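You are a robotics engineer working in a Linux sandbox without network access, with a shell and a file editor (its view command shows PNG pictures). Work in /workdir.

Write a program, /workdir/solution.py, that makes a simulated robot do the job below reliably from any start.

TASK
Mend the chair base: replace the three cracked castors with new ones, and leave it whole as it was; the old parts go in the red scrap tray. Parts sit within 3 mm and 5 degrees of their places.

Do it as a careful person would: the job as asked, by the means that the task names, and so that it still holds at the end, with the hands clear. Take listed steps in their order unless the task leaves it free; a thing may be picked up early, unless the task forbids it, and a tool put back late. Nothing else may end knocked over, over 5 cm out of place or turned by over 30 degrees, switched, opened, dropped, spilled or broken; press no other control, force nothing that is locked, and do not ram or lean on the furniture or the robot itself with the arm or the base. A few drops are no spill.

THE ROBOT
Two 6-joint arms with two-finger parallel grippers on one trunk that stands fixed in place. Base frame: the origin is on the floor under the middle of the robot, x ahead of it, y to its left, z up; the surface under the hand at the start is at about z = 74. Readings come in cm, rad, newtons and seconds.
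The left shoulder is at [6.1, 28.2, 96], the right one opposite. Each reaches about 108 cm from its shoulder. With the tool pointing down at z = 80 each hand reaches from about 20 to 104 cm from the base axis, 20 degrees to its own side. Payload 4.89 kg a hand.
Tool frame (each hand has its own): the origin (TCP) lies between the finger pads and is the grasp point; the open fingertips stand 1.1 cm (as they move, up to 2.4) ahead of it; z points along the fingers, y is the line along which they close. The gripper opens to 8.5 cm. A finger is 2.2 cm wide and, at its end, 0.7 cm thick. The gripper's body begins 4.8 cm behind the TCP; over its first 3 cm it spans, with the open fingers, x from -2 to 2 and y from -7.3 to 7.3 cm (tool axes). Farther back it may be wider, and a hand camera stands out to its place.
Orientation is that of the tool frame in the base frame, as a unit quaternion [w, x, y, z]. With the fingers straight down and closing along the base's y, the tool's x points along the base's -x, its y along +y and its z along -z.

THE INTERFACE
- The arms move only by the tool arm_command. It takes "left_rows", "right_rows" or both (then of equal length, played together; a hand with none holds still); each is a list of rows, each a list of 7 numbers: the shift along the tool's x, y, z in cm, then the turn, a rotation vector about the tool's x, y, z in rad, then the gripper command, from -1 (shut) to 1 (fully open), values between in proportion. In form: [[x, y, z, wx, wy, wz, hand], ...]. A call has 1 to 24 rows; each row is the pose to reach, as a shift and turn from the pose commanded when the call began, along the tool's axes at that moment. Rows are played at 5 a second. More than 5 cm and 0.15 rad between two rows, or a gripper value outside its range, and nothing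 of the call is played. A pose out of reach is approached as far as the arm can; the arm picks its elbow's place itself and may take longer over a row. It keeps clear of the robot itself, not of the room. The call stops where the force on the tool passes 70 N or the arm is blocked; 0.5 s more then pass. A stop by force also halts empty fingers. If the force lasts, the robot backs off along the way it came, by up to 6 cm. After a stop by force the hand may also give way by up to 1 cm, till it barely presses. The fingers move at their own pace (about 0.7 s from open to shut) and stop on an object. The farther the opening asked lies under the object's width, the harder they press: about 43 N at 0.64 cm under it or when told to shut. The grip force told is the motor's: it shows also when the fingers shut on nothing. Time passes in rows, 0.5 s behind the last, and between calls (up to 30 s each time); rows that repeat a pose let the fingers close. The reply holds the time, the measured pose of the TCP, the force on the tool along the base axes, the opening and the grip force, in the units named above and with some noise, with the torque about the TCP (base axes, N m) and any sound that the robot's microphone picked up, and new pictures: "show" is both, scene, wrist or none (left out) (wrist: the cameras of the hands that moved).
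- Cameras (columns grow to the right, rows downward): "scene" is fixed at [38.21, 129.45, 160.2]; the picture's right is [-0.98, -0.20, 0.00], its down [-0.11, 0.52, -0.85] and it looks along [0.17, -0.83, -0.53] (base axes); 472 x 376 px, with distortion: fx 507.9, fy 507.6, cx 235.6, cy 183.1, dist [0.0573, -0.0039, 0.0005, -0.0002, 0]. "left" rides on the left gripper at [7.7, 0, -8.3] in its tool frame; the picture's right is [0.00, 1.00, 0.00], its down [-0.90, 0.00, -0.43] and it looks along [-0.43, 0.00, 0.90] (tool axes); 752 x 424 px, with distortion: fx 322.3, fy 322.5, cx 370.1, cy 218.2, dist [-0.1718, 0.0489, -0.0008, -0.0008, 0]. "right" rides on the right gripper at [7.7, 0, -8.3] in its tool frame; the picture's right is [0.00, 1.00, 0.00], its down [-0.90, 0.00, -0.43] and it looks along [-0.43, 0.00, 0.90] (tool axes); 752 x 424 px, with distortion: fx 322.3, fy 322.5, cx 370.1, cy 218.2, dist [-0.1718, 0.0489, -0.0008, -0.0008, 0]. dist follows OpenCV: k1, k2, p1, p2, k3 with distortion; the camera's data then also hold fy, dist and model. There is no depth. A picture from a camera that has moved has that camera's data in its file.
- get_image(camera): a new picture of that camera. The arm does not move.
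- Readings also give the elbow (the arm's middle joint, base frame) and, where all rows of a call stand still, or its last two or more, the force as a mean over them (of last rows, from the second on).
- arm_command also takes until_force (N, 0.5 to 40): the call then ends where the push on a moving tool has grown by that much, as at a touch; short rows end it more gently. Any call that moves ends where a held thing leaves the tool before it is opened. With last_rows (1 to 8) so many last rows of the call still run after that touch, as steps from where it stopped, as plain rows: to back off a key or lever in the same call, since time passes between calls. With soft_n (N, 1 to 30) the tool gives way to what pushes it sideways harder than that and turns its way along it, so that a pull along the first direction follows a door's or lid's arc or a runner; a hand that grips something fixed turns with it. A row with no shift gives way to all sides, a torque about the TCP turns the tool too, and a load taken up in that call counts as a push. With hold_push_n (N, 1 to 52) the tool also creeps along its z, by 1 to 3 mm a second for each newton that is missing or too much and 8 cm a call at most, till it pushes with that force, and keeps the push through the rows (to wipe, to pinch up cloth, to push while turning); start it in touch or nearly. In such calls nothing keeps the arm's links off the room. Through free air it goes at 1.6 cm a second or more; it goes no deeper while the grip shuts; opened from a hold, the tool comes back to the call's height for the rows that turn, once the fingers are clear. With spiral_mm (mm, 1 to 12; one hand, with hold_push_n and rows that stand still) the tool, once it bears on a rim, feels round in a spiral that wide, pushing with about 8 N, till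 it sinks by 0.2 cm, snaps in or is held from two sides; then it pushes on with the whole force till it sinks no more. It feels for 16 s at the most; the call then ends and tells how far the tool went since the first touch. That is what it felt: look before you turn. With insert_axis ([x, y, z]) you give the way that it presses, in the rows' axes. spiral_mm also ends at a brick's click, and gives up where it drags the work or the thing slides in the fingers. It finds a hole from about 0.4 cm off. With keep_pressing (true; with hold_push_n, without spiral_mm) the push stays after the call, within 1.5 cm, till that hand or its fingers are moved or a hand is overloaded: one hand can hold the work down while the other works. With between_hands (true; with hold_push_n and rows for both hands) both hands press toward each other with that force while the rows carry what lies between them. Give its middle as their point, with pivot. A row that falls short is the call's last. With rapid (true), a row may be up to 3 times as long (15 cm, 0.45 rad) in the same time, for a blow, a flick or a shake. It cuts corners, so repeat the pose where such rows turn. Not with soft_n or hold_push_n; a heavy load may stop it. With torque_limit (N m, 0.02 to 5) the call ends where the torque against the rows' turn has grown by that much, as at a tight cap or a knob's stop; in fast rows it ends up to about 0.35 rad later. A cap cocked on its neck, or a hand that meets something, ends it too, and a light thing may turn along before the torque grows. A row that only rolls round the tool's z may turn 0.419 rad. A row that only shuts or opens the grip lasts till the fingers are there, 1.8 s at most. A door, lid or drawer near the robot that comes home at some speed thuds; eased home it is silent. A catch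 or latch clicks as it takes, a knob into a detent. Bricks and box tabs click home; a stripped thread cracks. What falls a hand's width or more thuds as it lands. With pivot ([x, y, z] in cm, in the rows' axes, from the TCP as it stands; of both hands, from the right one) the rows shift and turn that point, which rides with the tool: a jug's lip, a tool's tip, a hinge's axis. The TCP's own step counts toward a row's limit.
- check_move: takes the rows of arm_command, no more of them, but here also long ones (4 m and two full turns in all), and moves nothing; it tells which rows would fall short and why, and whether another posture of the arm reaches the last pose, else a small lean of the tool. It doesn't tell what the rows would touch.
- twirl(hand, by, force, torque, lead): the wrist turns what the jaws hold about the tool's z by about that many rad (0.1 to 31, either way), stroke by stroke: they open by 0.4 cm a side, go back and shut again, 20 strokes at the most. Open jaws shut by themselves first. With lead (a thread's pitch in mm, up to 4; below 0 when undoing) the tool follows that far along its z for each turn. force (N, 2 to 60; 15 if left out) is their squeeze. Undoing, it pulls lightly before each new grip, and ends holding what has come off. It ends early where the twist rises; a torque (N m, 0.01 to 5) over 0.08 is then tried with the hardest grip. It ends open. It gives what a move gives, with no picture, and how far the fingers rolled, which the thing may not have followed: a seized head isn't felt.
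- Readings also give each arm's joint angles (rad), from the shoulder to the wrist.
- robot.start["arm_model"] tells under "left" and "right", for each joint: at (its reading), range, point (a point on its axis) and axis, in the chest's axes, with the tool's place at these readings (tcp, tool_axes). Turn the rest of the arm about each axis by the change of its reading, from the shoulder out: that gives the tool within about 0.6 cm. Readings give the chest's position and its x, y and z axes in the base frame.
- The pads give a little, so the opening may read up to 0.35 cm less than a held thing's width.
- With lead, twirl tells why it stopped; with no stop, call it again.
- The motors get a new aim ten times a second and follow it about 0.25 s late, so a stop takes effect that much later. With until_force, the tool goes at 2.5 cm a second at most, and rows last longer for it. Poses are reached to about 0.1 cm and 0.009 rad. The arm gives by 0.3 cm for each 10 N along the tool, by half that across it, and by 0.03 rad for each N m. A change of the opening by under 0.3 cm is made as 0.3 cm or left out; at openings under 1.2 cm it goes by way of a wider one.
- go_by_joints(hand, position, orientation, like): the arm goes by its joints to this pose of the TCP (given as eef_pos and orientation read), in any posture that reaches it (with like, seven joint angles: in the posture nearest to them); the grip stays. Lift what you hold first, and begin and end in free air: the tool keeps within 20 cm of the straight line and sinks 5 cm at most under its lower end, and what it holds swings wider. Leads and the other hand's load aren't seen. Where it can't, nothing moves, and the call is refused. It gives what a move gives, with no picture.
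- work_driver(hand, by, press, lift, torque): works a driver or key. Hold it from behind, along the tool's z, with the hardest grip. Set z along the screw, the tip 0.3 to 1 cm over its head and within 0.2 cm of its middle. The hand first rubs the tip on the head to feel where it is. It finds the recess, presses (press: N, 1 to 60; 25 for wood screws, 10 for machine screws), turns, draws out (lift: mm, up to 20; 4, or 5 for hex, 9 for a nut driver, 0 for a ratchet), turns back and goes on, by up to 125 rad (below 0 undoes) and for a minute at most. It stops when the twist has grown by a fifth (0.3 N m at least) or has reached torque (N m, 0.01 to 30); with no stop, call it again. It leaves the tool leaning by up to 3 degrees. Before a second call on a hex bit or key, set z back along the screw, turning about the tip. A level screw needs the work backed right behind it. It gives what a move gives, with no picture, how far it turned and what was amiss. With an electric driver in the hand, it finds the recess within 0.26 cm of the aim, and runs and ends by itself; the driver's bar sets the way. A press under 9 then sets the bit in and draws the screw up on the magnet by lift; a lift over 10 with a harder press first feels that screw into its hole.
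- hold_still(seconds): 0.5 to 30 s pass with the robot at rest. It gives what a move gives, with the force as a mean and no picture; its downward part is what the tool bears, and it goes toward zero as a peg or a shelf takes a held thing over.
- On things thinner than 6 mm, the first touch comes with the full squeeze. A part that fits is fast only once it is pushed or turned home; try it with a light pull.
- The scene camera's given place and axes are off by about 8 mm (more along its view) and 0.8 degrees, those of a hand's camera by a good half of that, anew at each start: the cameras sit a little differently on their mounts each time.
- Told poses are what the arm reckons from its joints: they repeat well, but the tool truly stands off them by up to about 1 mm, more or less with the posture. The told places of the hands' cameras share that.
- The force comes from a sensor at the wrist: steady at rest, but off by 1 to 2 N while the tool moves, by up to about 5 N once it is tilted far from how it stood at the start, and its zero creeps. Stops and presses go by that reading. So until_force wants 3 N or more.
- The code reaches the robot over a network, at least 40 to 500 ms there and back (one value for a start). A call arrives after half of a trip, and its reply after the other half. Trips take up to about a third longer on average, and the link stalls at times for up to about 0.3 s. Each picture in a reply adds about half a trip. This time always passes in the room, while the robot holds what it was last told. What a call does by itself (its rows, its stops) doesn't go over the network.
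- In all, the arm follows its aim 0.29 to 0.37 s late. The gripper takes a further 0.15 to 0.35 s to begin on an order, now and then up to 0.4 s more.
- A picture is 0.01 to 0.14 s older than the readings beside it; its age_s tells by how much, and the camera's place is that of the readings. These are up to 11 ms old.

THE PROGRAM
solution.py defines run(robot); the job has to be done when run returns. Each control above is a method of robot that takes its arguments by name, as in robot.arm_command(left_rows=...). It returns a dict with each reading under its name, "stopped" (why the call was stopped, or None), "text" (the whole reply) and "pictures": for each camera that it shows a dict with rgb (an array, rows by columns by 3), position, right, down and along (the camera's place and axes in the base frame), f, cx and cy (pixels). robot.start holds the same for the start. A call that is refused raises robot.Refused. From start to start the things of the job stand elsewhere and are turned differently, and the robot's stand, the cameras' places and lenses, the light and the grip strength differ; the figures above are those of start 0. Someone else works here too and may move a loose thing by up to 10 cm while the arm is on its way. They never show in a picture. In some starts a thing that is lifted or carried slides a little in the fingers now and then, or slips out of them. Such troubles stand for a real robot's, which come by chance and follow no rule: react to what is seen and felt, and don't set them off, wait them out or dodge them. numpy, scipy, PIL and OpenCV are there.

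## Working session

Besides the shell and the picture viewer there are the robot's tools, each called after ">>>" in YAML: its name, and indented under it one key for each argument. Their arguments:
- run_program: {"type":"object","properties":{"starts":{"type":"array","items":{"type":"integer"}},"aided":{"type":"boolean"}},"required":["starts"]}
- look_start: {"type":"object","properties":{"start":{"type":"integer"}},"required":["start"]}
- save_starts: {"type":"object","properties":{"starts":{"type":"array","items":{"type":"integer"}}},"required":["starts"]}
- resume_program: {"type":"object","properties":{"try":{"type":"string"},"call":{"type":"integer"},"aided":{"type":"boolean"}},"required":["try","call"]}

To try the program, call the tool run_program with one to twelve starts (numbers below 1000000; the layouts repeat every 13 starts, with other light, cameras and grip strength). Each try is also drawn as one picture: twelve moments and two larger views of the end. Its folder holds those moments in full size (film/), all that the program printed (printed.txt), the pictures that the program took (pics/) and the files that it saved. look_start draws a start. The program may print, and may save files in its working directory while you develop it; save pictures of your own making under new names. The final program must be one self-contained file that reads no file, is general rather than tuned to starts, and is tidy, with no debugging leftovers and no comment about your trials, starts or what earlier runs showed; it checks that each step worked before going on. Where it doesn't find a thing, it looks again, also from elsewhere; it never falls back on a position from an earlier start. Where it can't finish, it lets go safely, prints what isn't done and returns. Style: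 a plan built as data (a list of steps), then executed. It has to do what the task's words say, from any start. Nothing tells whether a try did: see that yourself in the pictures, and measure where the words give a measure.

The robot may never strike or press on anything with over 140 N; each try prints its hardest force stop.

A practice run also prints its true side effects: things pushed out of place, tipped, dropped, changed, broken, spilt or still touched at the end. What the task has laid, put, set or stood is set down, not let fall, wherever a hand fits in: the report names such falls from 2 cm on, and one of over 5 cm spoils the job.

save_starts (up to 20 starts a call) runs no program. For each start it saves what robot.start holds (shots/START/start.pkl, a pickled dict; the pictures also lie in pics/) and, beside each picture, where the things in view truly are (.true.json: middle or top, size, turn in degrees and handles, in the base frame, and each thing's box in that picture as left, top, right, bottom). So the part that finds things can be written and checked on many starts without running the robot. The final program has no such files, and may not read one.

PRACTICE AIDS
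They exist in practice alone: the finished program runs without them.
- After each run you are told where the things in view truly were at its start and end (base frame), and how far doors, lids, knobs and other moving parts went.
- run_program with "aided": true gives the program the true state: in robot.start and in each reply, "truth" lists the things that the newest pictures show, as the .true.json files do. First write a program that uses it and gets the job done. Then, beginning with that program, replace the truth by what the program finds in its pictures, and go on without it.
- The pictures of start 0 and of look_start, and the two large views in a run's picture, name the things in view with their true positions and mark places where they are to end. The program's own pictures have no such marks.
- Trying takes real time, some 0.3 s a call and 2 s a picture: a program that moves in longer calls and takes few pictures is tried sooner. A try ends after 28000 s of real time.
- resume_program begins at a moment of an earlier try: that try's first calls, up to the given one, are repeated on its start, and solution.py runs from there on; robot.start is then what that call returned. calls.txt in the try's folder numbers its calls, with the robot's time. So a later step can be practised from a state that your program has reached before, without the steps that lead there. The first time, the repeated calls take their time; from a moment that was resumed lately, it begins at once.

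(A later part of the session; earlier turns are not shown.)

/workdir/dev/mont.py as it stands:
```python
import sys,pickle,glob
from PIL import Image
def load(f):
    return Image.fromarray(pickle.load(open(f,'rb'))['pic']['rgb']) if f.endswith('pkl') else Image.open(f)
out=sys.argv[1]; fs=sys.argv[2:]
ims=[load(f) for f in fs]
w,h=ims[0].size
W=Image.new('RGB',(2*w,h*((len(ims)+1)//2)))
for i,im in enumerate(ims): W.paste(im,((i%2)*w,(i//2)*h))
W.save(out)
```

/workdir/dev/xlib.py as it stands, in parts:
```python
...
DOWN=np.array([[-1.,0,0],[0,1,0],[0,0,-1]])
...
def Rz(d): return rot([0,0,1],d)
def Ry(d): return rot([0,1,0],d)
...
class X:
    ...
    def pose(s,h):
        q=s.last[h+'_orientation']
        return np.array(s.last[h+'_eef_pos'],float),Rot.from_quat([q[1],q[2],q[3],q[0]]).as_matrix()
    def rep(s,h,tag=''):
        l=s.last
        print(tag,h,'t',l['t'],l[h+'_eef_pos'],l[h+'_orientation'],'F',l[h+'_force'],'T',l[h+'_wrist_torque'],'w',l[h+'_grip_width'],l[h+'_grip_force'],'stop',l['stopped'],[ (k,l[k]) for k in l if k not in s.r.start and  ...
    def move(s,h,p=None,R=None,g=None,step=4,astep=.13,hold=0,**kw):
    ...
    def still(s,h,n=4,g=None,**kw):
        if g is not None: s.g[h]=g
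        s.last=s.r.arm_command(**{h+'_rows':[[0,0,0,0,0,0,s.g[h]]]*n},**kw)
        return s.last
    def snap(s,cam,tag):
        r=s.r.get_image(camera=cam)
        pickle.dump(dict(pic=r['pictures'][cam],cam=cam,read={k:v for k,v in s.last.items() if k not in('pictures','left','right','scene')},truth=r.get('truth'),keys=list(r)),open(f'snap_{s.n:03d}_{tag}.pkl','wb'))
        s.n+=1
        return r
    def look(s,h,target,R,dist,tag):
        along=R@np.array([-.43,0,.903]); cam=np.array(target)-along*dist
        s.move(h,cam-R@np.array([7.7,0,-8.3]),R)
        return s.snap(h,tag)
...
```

```bash
cd /workdir; cut -c1-220 runs/005*/printed.txt | head -24; python3 dev/mont.py a.png runs/005*/snap*hand*
```

```text
begin left t 58.8 [62.59, 25.4, 88.96] [0.334, -0.19, 0.898, 0.213] F [-3.0, -0.7, -0.9] T [0.08, -0.34, -0.15] w 5.04 40.8 stop None []
spiral (0.15, 0.1, 0) [ 0.09  0.15 -2.6 ] left t 66.2 [62.68, 25.55, 86.36] [0.334, -0.187, 0.898, 0.22] F [-2.8, -0.4, -0.8] T [0.2, -0.42, -0.14] w 5.04 40.7 stop stopped in row 1 (left hand): it sank and bears again, 
     [62.9, 25.9, 84.4] -150.0 0 [80.4, 88.5]
spiral (-0.05, 0.2, 0) [ 0.22  0.15 -2.67] left t 91.8 [62.81, 25.55, 86.29] [0.329, -0.195, 0.894, 0.231] F [-16.7, 4.8, 6.1] T [0.4, 0.12, 0.01] w 5.04 40.2 stop None [('the left tool went since the first touch', [0.21
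     [63.0, 25.9, 84.4] -148.0 1 [80.3, 88.5]
spiral (0, 0, 0) [-0.02  0.1  -0.59] left t 115.0 [62.57, 25.5, 88.37] [0.333, -0.196, 0.897, 0.213] F [-3.2, -2.9, 4.7] T [0.16, -0.18, -0.06] w 5.07 40.5 stop None [('the left tool went since the first touch', [-0.08, 
     [62.7, 25.7, 86.6] -147.0 14 [82.0, 91.1]
open left t 117.9 [62.57, 25.5, 88.37] [0.333, -0.196, 0.897, 0.213] F [-2.4, -1.1, -0.2] T [0.15, -0.29, -0.09] w 8.53 0.2 stop None []
regrip left t 129.8 [62.45, 26.37, 85.85] [-0.002, 0.496, 0.868, 0.003] F [-0.2, -0.1, 0.0] T [0.03, -0.05, -0.01] w 0.0 34.5 stop None []
turned left t 133.4 [62.96, 26.99, 85.79] [0.001, 0.171, 0.985, 0.004] F [-0.1, 0.0, 0.0] T [0.01, -0.02, 0.01] w 0.0 34.4 stop None []
push left t 135.6 [62.93, 26.99, 85.48] [0.001, 0.172, 0.985, 0.004] F [0.0, 0.3, 0.4] T [-0.05, 0.0, -0.01] w 0.0 34.2 stop None []
push left t 137.2 [62.93, 26.98, 85.17] [0.001, 0.172, 0.985, 0.004] F [0.0, -0.1, 0.4] T [0.02, -0.01, 0.0] w 0.0 34.4 stop None []
push left t 138.8 [62.97, 26.98, 84.87] [0.001, 0.172, 0.985, 0.004] F [0.0, 0.6, 0.2] T [-0.08, 0.01, 0.0] w 0.0 34.3 stop None []
push left t 140.4 [62.98, 26.98, 84.86] [0.001, 0.172, 0.985, 0.004] F [-1.1, 0.5, 4.9] T [-0.05, 0.04, 0.0] w 0.0 34.2 stop None []
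push left t 142.0 [62.98, 26.98, 84.85] [0.002, 0.172, 0.985, 0.004] F [-2.9, 0.8, 11.7] T [-0.03, 0.07, -0.01] w 0.0 34.5 stop None []
push left t 143.6 [62.98, 26.98, 84.85] [0.002, 0.172, 0.985, 0.004] F [-4.6, 1.0, 18.7] T [-0.03, 0.14, -0.01] w 0.0 34.3 stop None []
back left t 145.8 [62.98, 26.98, 84.85] [0.001, 0.172, 0.985, 0.004] F [-3.0, 0.8, 11.6] T [-0.04, 0.09, 0.0] w 0.0 34.4 stop None []
back left t 147.4 [62.98, 26.98, 84.86] [0.001, 0.172, 0.985, 0.004] F [-1.7, 0.6, 7.0] T [-0.05, 0.07, -0.02] w 0.0 34.2 stop None []
back left t 149.1 [62.98, 26.98, 84.86] [0.001, 0.172, 0.985, 0.004] F [-0.1, 0.5, 0.2] T [-0.08, -0.02, 0.0] w 0.0 35.0 stop None []
twist left t 150.5 [62.97, 26.99, 84.96] [0.001, 0.163, 0.987, 0.004] F [-0.7, 0.4, -0.9] T [-0.06, -0.1, 0.0] w 0.0 34.7 stop None []
twist left t 152.6 [62.96, 26.99, 84.96] [0.001, 0.154, 0.988, 0.004] F [-0.1, 0.7, -0.4] T [-0.08, -0.03, 0.0] w 0.0 34.4 stop None []
twist left t 154.7 [62.96, 27.07, 84.96] [0.001, 0.14, 0.99, 0.004] F [-0.3, 0.5, -0.3] T [-0.08, -0.06, 0.0] w 0.0 34.5 stop None []
twist left t 156.8 [63.07, 27.1, 84.96] [0.001, 0.131, 0.991, 0.004] F [-0.5, -0.2, -0.1] T [0.03, -0.08, 0.0] w 0.0 34.1 stop None []
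```

View /workdir/a.png

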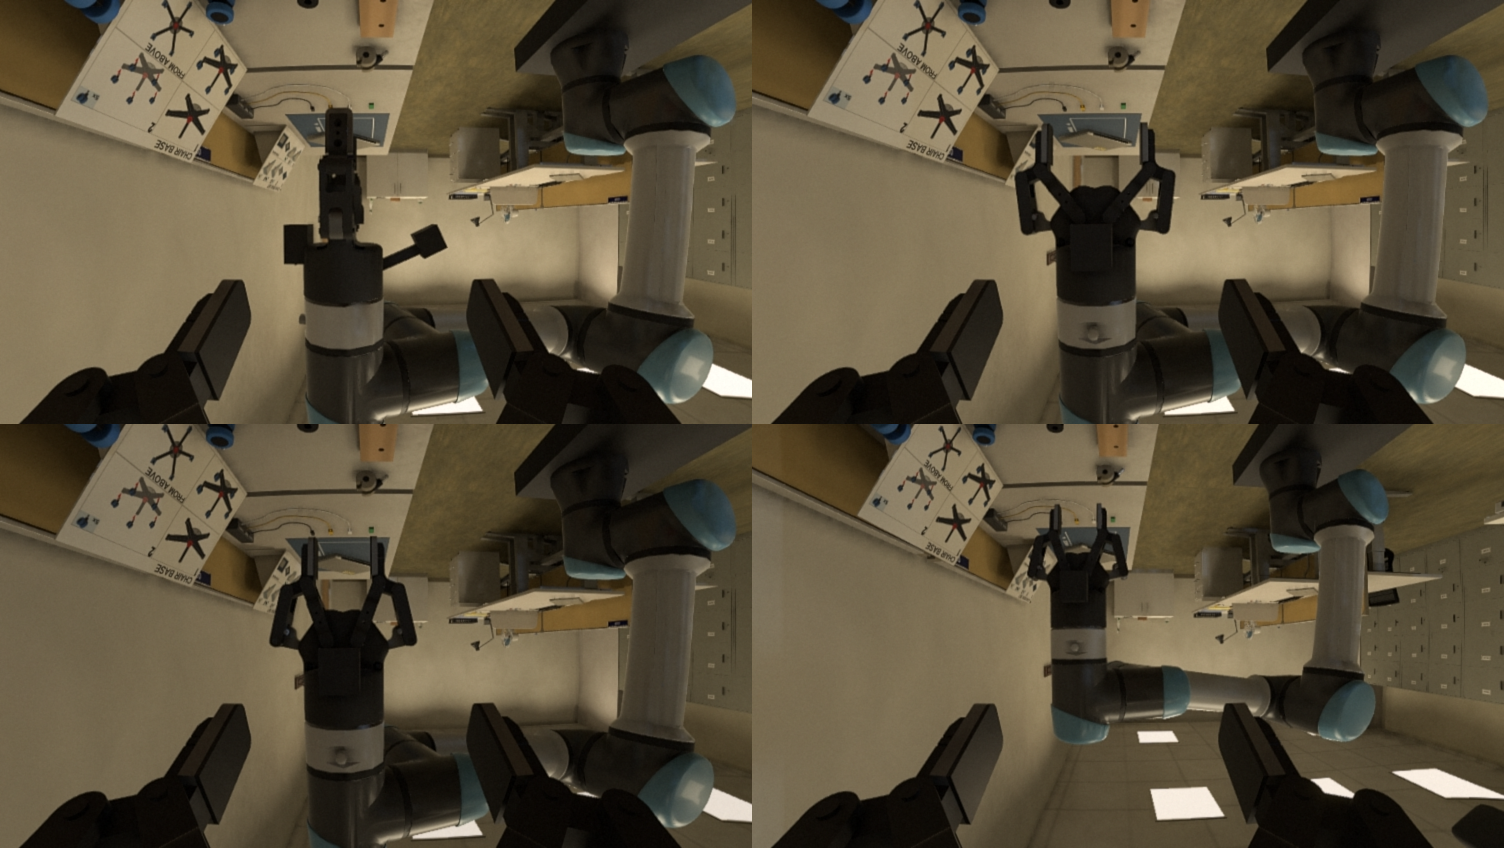

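```bash
cd /workdir; cat > dev/e3.py <<'E'
def tr(r):
    for t in r.get('truth',[]):
        if t['name']=='blue castor' and abs(t['centre'][0]-62)<5 and abs(t['centre'][1]-27)<5: print('    ',t.get('centre'),t.get('yaw'),t.get('tilt'),t.get('foot_top_z'))
def run(robot):
    x=X(robot); h='left'
    p,R=x.pose(h); x.rep(h,'begin')
    def nudge(d):
        v=[float(a) for a in R.T@d]
        x.last=robot.arm_command(left_rows=[v+[0,0,0,-1]]*4)
        return np.array(x.last['left_mean force'])
    for off in [(0,0,0),(.2,.15,0),(-.12,.15,0),(.03,.32,0),(.03,-.15,0),(.03,.14,0)]:
        x.move(h,p+off-[0,0,.3],R); x.move(h,p+off-[0,0,.3],R)
        F0=nudge([0,0,0]); F=np.zeros(3); print('try',off,np.round(x.pose(h)[0]-p,2))
        for i in range(22):
            deep=x.pose(h)[0][2]-p[2]<-.95
            F=nudge([F[0]*.02,F[1]*.02,-(.3 if deep and F[2]<2 else np.clip((6-F[2])*.025,0,.12))])-F0
            print('   ',np.round(x.pose(h)[0]-p,2),np.round(F,1),np.round(x.last['left_force']-F0,1))
            if F[2]>4.5 and np.hypot(*F[:2])<1: break
        tr(x.snap(h,'in'))
        if off[1]!=.14:
            x.move(h,x.pose(h)[0]*[1,1,0]+[0,0,p[2]+.3],step=.5)
    if x.pose(h)[0][2]-p[2]>-2.3: return
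    nudge([0,0,.12])
    x.still(h,1,1); x.rep(h,'open'); tr(x.snap(h,'open'))
    x.move(h,x.pose(h)[0]-9*R[:,2])
    S=np.array([61.85,27.40,82.5])
    def top(yaw,dz): return S+Rz(yaw)@[1.2,0,3.3+dz],Rz(yaw)@DOWN
    x.move(h,*top(-60,9)); x.move(h,*top(-60,4)); x.move(h,*top(-60,0),step=1); tr(x.snap(h,'top'))
    x.still(h,1,-1); x.rep(h,'regrip'); tr(x.snap(h,'regrip'))
    x.last=robot.arm_command(left_rows=[[0,0,0,0,0,-np.radians(40)*i/10,-1] for i in range(1,11)],pivot=[1.2,0,0]); x.rep(h,'turned'); tr(x.snap(h,'turned'))
    for i in range(7):
        x.last=robot.arm_command(left_rows=[[0,0,.3,0,0,0,-1]]*3); x.rep('left','push')
    tr(x.snap(h,'pushed'))
    for i in range(9):
        x.last=robot.arm_command(left_rows=[[0,0,-.3,0,0,0,-1]]*3); x.rep('left','back')
        if x.last['left_force'][2]<3: break
    for i in range(4):
        x.last=robot.arm_command(left_rows=[[0,0,0,0,0,-.02,-1]]*2,pivot=[1.2,0,0]); x.rep(h,'twist'); tr(x.snap(h,'twist'))
    x.last=robot.arm_command(left_rows=[[0,0,0,0,0,.08,-1]]*2,pivot=[1.2,0,0])
    x.still(h,1,1); x.move(h,*top(-20,14)); tr(x.snap(h,'end'))
E
cat dev/xlib.py dev/e3.py > solution.py
```

```text
(no output)
```

>>> resume_program:
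  try: "003_start0"
  call: 27
  aided: true

```text
start 0: the program ran to its end; ended at 294 s after 144 calls; force stops 0; side effects: none; picture: runs/006_start0/film.png
truly, at the start (base frame, cm): blue castor middle [69.1, 48.8, 76.3], turned -36.0 degrees; blue castor middle [49.5, 16.0, 76.3], turned 172.0 degrees; blue castor middle [90.1, -8.9, 84.3], turned -90.0 degrees; blue castor middle [90.1, 18.9, 84.3], turned -90.0 degrees; blue castor middle [52.3, -5.6, 76.3], turned -162.0 degrees; cracked castor middle [47.4, 5.0, 84.3], turned -90.0 degrees; cracked castor middle [63.7, -17.4, 84.3], turned -90.0 degrees; cracked castor middle [63.7, 27.4, 84.3], turned -90.0 degrees; scrap tray top [57.0, -33.5, 74.4], turned -90.0 degrees; red scrap tray middle [57.0, -33.5, 76.7], turned -90.0 degrees; castor block middle [50.8, 35.0, 75.4], turned -90.0 degrees
truly, at the end (base frame, cm): blue castor middle [63.6, 26.8, 84.3], turned -110.0 degrees; blue castor middle [49.5, 16.0, 76.3], turned 172.0 degrees; blue castor middle [90.1, -8.9, 84.3], turned -90.0 degrees; blue castor middle [90.1, 18.9, 84.3], turned -90.0 degrees; blue castor middle [52.3, -5.6, 76.3], turned -162.0 degrees; cracked castor middle [47.4, 5.0, 84.3], turned -90.0 degrees; cracked castor middle [63.7, -17.4, 84.3], turned -90.0 degrees; cracked castor middle [51.9, 58.1, 75.6], turned -90.0 degrees; scrap tray top [57.0, -33.5, 74.4], turned -90.0 degrees; castor block middle [50.8, 35.0, 75.4], turned -90.0 degrees; red scrap tray middle [57.0, -33.5, 76.7], turned -90.0 degrees; chair base leaflet middle [94.8, 44.4, 87.3], turned -93.0 degrees
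4.73 42.4 stop None []
push left t 261.4 [63.08, 26.94, 85.78] [0.0, 0.172, 0.985, -0.001] F [0.1, 1.1, 12.7] T [0.11, 0.18, -0.02] w 4.73 41.7 stop None []
push left t 263.0 [63.1, 26.94, 85.77] [-0.001, 0.172, 0.985, -0.001] F [-0.7, 1.2, 19.2] T [0.15, 0.3, -0.02] w 4.73 41.9 stop None []
push left t 264.6 [63.16, 26.92, 85.67] [0.0, 0.172, 0.985, 0.001] F [-1.7, 1.7, 24.7] T [0.18, 0.29, -0.02] w 4.73 41.3 stop None []
push left t 266.2 [63.1, 26.97, 85.61] [0.003, 0.173, 0.985, -0.001] F [-6.9, 3.7, 31.5] T [-0.02, -0.04, -0.09] w 4.73 41.1 stop None [('heard', 'snap')]
push left t 267.8 [63.1, 26.97, 85.61] [0.003, 0.173, 0.985, 0.0] F [-5.7, 5.2, 35.7] T [0.1, 0.24, -0.03] w 4.73 41.7 stop None []
push left t 269.5 [63.11, 26.97, 85.57] [0.004, 0.174, 0.985, -0.001] F [-8.4, 5.6, 41.0] T [-0.23, -0.37, -0.2] w 4.73 42.9 stop None []
     [63.6, 26.8, 84.3] -110.0 0 [80.3, 88.3]
back left t 271.6 [63.16, 26.97, 85.52] [0.007, 0.174, 0.985, -0.001] F [-14.6, 3.7, 41.7] T [-0.33, -0.3, -0.05] w 4.73 42.5 stop None []
back left t 273.2 [63.17, 26.97, 85.51] [0.007, 0.173, 0.985, -0.001] F [-10.5, 3.2, 34.3] T [-0.11, 0.39, 0.02] w 4.73 42.9 stop None []
back left t 274.8 [63.17, 26.96, 85.5] [0.007, 0.173, 0.985, -0.001] F [-5.5, 3.3, 23.1] T [-0.3, -0.51, -0.03] w 4.73 42.6 stop None []
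back left t 276.4 [63.17, 26.96, 85.5] [0.007, 0.173, 0.985, -0.001] F [1.1, 2.4, 12.6] T [-0.07, -0.37, -0.06] w 4.73 42.5 stop None []
back left t 278.0 [63.17, 26.96, 85.51] [0.007, 0.174, 0.985, -0.001] F [2.5, 2.3, 5.7] T [-0.11, -0.47, -0.07] w 4.73 43.4 stop None []
back left t 279.6 [63.17, 26.96, 85.51] [0.007, 0.174, 0.985, -0.001] F [4.1, 2.0, -0.1] T [-0.09, -0.57, -0.08] w 4.73 43.1 stop None []
twist left t 281.1 [63.17, 26.97, 85.51] [0.007, 0.173, 0.985, -0.001] F [1.3, 2.3, 0.0] T [-0.21, -0.73, -0.6] w 4.73 42.6 stop None []
     [63.6, 26.8, 84.3] -110.0 0 [80.3, 88.3]
twist left t 283.1 [63.17, 26.97, 85.51] [0.007, 0.172, 0.985, -0.002] F [1.0, 2.6, 0.0] T [-0.17, -0.75, -1.06] w 4.73 42.7 stop None []
     [63.6, 26.8, 84.3] -110.0 0 [80.3, 88.3]
twist left t 285.0 [63.15, 26.97, 85.52] [0.005, 0.168, 0.986, -0.001] F [2.4, 2.3, 0.1] T [0.07, -0.38, -1.57] w 4.73 42.7 stop None []
     [63.6, 26.8, 84.3] -110.0 0 [80.3, 88.3]
twist left t 287.0 [63.13, 26.98, 85.53] [0.005, 0.162, 0.987, 0.0] F [3.2, 0.2, 0.3] T [0.08, -0.31, -1.89] w 4.76 42.5 stop None []
     [63.6, 26.8, 84.3] -110.0 0 [80.3, 88.3]
     [63.6, 26.8, 84.3] -110.0 0 [80.3, 88.3]
```

```bash
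cd /workdir; cut -c1-180 runs/006*/printed.txt | sed '/^open/q'
```

```text
begin left t 58.8 [62.59, 25.4, 88.96] [0.334, -0.19, 0.898, 0.213] F [-3.0, -0.7, -0.9] T [0.08, -0.34, -0.15] w 5.04 40.8 stop None []
try (0, 0, 0) [ 0.01 -0.02 -0.31]
    [ 0.02 -0.01 -0.41] [-0.2 -0.4  0. ] [-0.1 -0.4  0. ]
    [ 0.01 -0.02 -0.54] [-0.3 -0.3  0.2] [-0.4 -0.4  0.2]
    [ 0.03  0.03 -0.63] [0.6 0.8 1.7] [0.8 1.2 1.9]
    [ 0.03  0.06 -0.66] [0.6 1.2 3.7] [0.4 1.2 3.8]
    [ 0.02  0.11 -0.78] [0.8 2.3 4.8] [0.8 2.3 4.8]
    [ 0.02  0.11 -0.78] [0.8 2.3 4.8] [0.7 2.3 4.8]
    [ 0.02  0.14 -0.8 ] [1.3 1.6 4.4] [1.4 1.5 4.1]
    [ 0.03  0.16 -0.82] [1.5 1.3 4.2] [1.7 1.3 4.2]
    [ 0.1   0.19 -1.01] [ 0.5 -0.3  0.2] [ 0.9 -0.2  0. ]
    [ 0.11  0.21 -1.21] [ 0.8 -0.6  0.5] [ 1.2 -0.8  0.7]
    [ 0.11  0.14 -1.54] [-0.8  2.   0.8] [-0.8  2.1  0.7]
    [ 0.09  0.19 -1.88] [0.2 0.3 0.2] [ 0.1  0.3 -0.2]
    [ 0.09  0.18 -2.19] [0.3 0.7 0.1] [0.1 0.8 0.1]
    [ 0.1   0.18 -2.51] [ 0.6 -0.2 -0. ] [ 0.6 -0.1 -0.2]
    [ 0.12  0.18 -2.62] [-0.7 -0.1  5.1] [0.2 0.1 6.2]
     [62.9, 25.9, 84.4] -149.0 0 [80.4, 88.4]
try (0.2, 0.15, 0) [ 0.3   0.14 -0.34]
    [ 0.3   0.14 -0.34] [0. 0. 0.] [-0.  -0.   0.1]
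    [ 0.29  0.17 -0.47] [-0.  -0.   0.1] [-0.   0.2  0.2]
    [ 0.21  0.12 -0.64] [-0.2  0.4  0. ] [-0.4  0.4 -0.1]
    [ 0.22  0.15 -0.7 ] [-1.1  0.6  1.1] [-1.  1.  1.]
    [ 0.18  0.16 -0.75] [-1.4  1.1  2.7] [-1.4  1.2  3. ]
    [ 0.16  0.2  -0.98] [-2.6  1.4  0.6] [-3.2  1.2 -0.4]
    [ 0.12  0.21 -1.21] [-1.1  1.   0.2] [-0.8  1.2  0.2]
    [ 0.1   0.22 -1.54] [-0.7  1.   0.9] [-0.7  0.7  1.2]
    [ 0.09  0.28 -1.86] [-0.9 -0.8  0.5] [-1.1 -1.3  0.2]
    [ 0.09  0.26 -2.15] [-0.1  0.   1.4] [-0.2  0.3  1.6]
    [ 0.07  0.27 -2.44] [ 0.1 -0.1  1. ] [-0.1 -0.4  1. ]
    [ 0.09  0.24 -2.61] [-0.2  0.1  4.5] [-0.1  0.4  4.8]
    [ 0.1   0.24 -2.61] [-0.1  0.1  4.9] [-0.1  0.3  4.8]
     [62.9, 26.0, 84.4] -149.0 0 [80.4, 88.4]
try (-0.12, 0.15, 0) [-0.19  0.2  -0.27]
    [-0.2   0.21 -0.38] [-0.2 -0.2 -0.2] [-0.2 -0.4 -0.2]
    [-0.18  0.23 -0.49] [0.2 0.3 0.1] [0.2 0.5 0.3]
    [-0.13  0.2  -0.62] [1.6 0.1 2.5] [ 2.2 -0.   3. ]
    [-0.1   0.19 -0.65] [2.2 0.2 3.7] [1.9 0.3 3.9]
    [-0.05  0.17 -0.73] [2.9 0.7 4.9] [3.1 1.  4.8]
    [-0.02  0.17 -0.75] [1.6 1.5 4.5] [1.6 1.3 4.4]
    [ 0.    0.2  -0.77] [1.5 1.6 4.3] [1.4 1.5 4.3]
    [ 0.03  0.21 -0.8 ] [1.5 1.6 4.3] [1.5 1.6 4.2]
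    [ 0.03  0.27 -0.99] [ 0.3 -0.3  0.2] [-0.1  0.1  0. ]
    [ 0.07  0.28 -1.28] [-0.1  0.3  0.1] [-0.3  0.2 -0.1]
    [ 0.06  0.27 -1.5 ] [0.2 0.3 0. ] [0.1 0.3 0. ]
    [ 0.09  0.27 -1.88] [ 0.1 -0.1 -0.4] [-0.1  0.1 -0.5]
    [ 0.09  0.27 -2.19] [-0.1  0.1 -0.1] [-0.3  0.2 -0.3]
    [ 0.08  0.28 -2.45] [ 0.1 -0.3 -0.1] [ 0.  -0.5 -0.2]
    [ 0.1   0.25 -2.6 ] [ 0.5 -0.6  3.5] [ 0.5 -0.6  3.8]
    [ 0.11  0.24 -2.6 ] [ 0.3 -0.2  5. ] [ 0.3 -0.2  4.9]
     [62.9, 26.0, 84.4] -149.0 0 [80.4, 88.4]
try (0.03, 0.32, 0) [ 0.01  0.29 -0.29]
    [ 0.    0.31 -0.41] [0.1 0.  0.2] [ 0.2 -0.1  0.2]
    [ 0.02  0.32 -0.51] [-0.1 -0.   0.2] [-0.2  0.1  0. ]
    [ 0.02  0.31 -0.66] [-0.4  0.2  0.2] [-0.6 -0.   0.5]
    [ 0.04  0.32 -0.75] [-0.2 -0.   0.4] [-0.2 -0.1  0.5]
    [ 0.03  0.31 -0.88] [-0.2  0.3  0.1] [-0.1  0.2  0. ]
    [ 0.03  0.31 -0.98] [-0.2  0.3 -0.4] [-0.3  0.5 -0.4]
    [ 0.04  0.33 -1.25] [-0.2  0.7 -0.3] [-0.5  0.8 -0.2]
    [ 0.06  0.32 -1.57] [-0.1  0.4  0.5] [-0.   0.4  0.4]
    [ 0.04  0.34 -1.87] [ 1.3 -2.5  1.2] [ 1.4 -2.3  1.2]
    [ 0.08  0.34 -2.19] [ 0.5 -0.9 -0.5] [ 0.3 -0.9 -0.8]
    [ 0.09  0.32 -2.52] [ 0.5 -0.5 -0.1] [ 0.6  0.1 -0.4]
    [ 0.1   0.3  -2.57] [0.3 0.1 3.8] [0.5 0.5 3.8]
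    [ 0.1   0.3  -2.57] [0.3 0.2 4. ] [ 0.3 -0.   4. ]
    [ 0.1   0.29 -2.6 ] [0.2 0.5 6.4] [0.1 0.7 6.4]
     [62.9, 26.0, 84.5] -149.0 1 [80.4, 88.5]
try (0.03, -0.15, 0) [ 0.02 -0.18 -0.35]
    [ 0.05 -0.17 -0.48] [-0.1  0.1 -0.1] [-0.2  0.4 -0.1]
    [ 0.06 -0.18 -0.51] [ 0.1 -0.1  2.6] [ 0.3 -0.2  3.2]
    [ 0.06 -0.19 -0.52] [0.3 0.2 4.1] [0.3 0.1 3.9]
    [ 0.06 -0.2  -0.52] [0.2 0.3 6.6] [0.  0.4 6.8]
     [62.8, 25.5, 86.5] -149.0 1 [82.5, 90.6]
try (0.03, 0.14, 0) [-0.03  0.2  -0.38]
    [-0.02  0.2  -0.48] [ 0.1  0.2 -0.4] [ 0.   0.1 -0.7]
    [-0.02  0.21 -0.59] [ 0.4  0.5 -0.7] [ 0.2  0.6 -0.9]
    [-0.03  0.23 -0.7 ] [1.1 0.8 0.2] [1.2 0.8 0.5]
    [ 0.    0.24 -0.74] [1.8 1.4 2.5] [2.  1.5 2.8]
    [ 0.05  0.23 -0.79] [0.8 2.8 3.3] [0.  3.7 3.6]
    [ 0.04  0.28 -0.98] [0.4 1.2 0. ] [ 0.3  1.3 -0.3]
    [ 0.08  0.3  -1.21] [ 0.4 -0.2  0.2] [ 0.5 -0.3  0.1]
    [ 0.05  0.31 -1.54] [0.4 0.1 0.3] [ 0.3 -0.   0. ]
    [ 0.07  0.3  -1.86] [ 0.5  0.1 -0.1] [ 0.7 -0.1  0. ]
    [ 0.09  0.29 -2.11] [0.1 0.8 0.1] [0.1 0.8 0.3]
    [ 0.1   0.33 -2.44] [ 0.3  0.4 -0. ] [0.3 0.4 0.2]
    [ 0.1   0.31 -2.57] [0.6 0.4 4.1] [0.4 0.4 4.3]
    [ 0.1   0.31 -2.57] [0.5 0.5 4.2] [0.7 0.6 4.2]
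    [ 0.13  0.3  -2.59] [-2.1  0.   6.9] [-2.   0.1  7.1]
    [ 0.11  0.3  -2.58] [-0.2  0.4  5.2] [-0.3  0.5  5.2]
     [62.9, 26.0, 84.5] -149.0 1 [80.4, 88.5]
open left t 241.6 [62.7, 25.69, 86.2] [0.333, -0.193, 0.898, 0.214] F [-2.4, -0.5, -0.1] T [0.08, -0.29, -0.13] w 8.53 0.1 stop None []
```

```bash
cd /workdir; cat > dev/e4.py <<'E'
def run(robot):
    x=X(robot)
    cs=[t['centre'] for t in robot.start['truth'] if t['name']=='cracked castor']
    f=min(cs); Hh=np.array([f[0]-1.8+23.6,f[1],74.])
    pickle.dump(Hh,open('hub.pkl','wb'))
    x.move('right',[28,-70,112],Rz(-60)@DOWN)
    for h,sg in(('left',1),('right',-1)):
        for dx,dy,dz,yaw,lean,d in [(-8,22,0,0,10,48),(-5,40,0,-25,0,45),(-8,8,6,-90,0,30),(-10,12,6,80,10,30),(-8,0,6,0,-10,32)]:
            x.look(h,Hh+[dx,sg*dy,dz],Rz(sg*yaw)@Ry(lean)@DOWN,d,'sv')
        if h=='left': x.move('left',[28,70,112],Rz(60)@DOWN)
    h='right'
    for c in sorted(cs,key=lambda c:c[1])[:2]:
        p=np.array([c[0]-.6,c[1],85.4])
        x.move(h,p+[0,0,10],DOWN); x.move(h,p+[0,0,5],DOWN); x.move(h,p,DOWN,step=1.5); x.move(h,p,DOWN)
        x.still(h,1,-1); out=[]
        for i in range(12):
            x.last=robot.arm_command(right_rows=[[0,0,-.2,0,0,0,-1]]*2); out.append((x.last['right_force'][2],x.last['right_eef_pos'][2]))
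            if 'heard' in x.last: break
        print('pull',x.last['right_grip_force'],out[-3:],x.last.get('heard'));out=[]
        for i in range(18):
            x.last=robot.arm_command(right_rows=[[0,0,.2,0,0,0,-1]]*2); out.append((x.last['right_force'][2],x.last['right_eef_pos'][2]))
            if 'heard' in x.last: break
        print('push',out[-3:],x.last.get('heard'))
        x.last=robot.arm_command(right_rows=[[0,0,-.03*x.last['right_force'][2],0,0,0,-1]]*2)
        x.still(h,1,1); x.move(h,p+[0,0,10],DOWN)
E
cat dev/xlib.py dev/e4.py > solution.py
```

```text
(no output)
```

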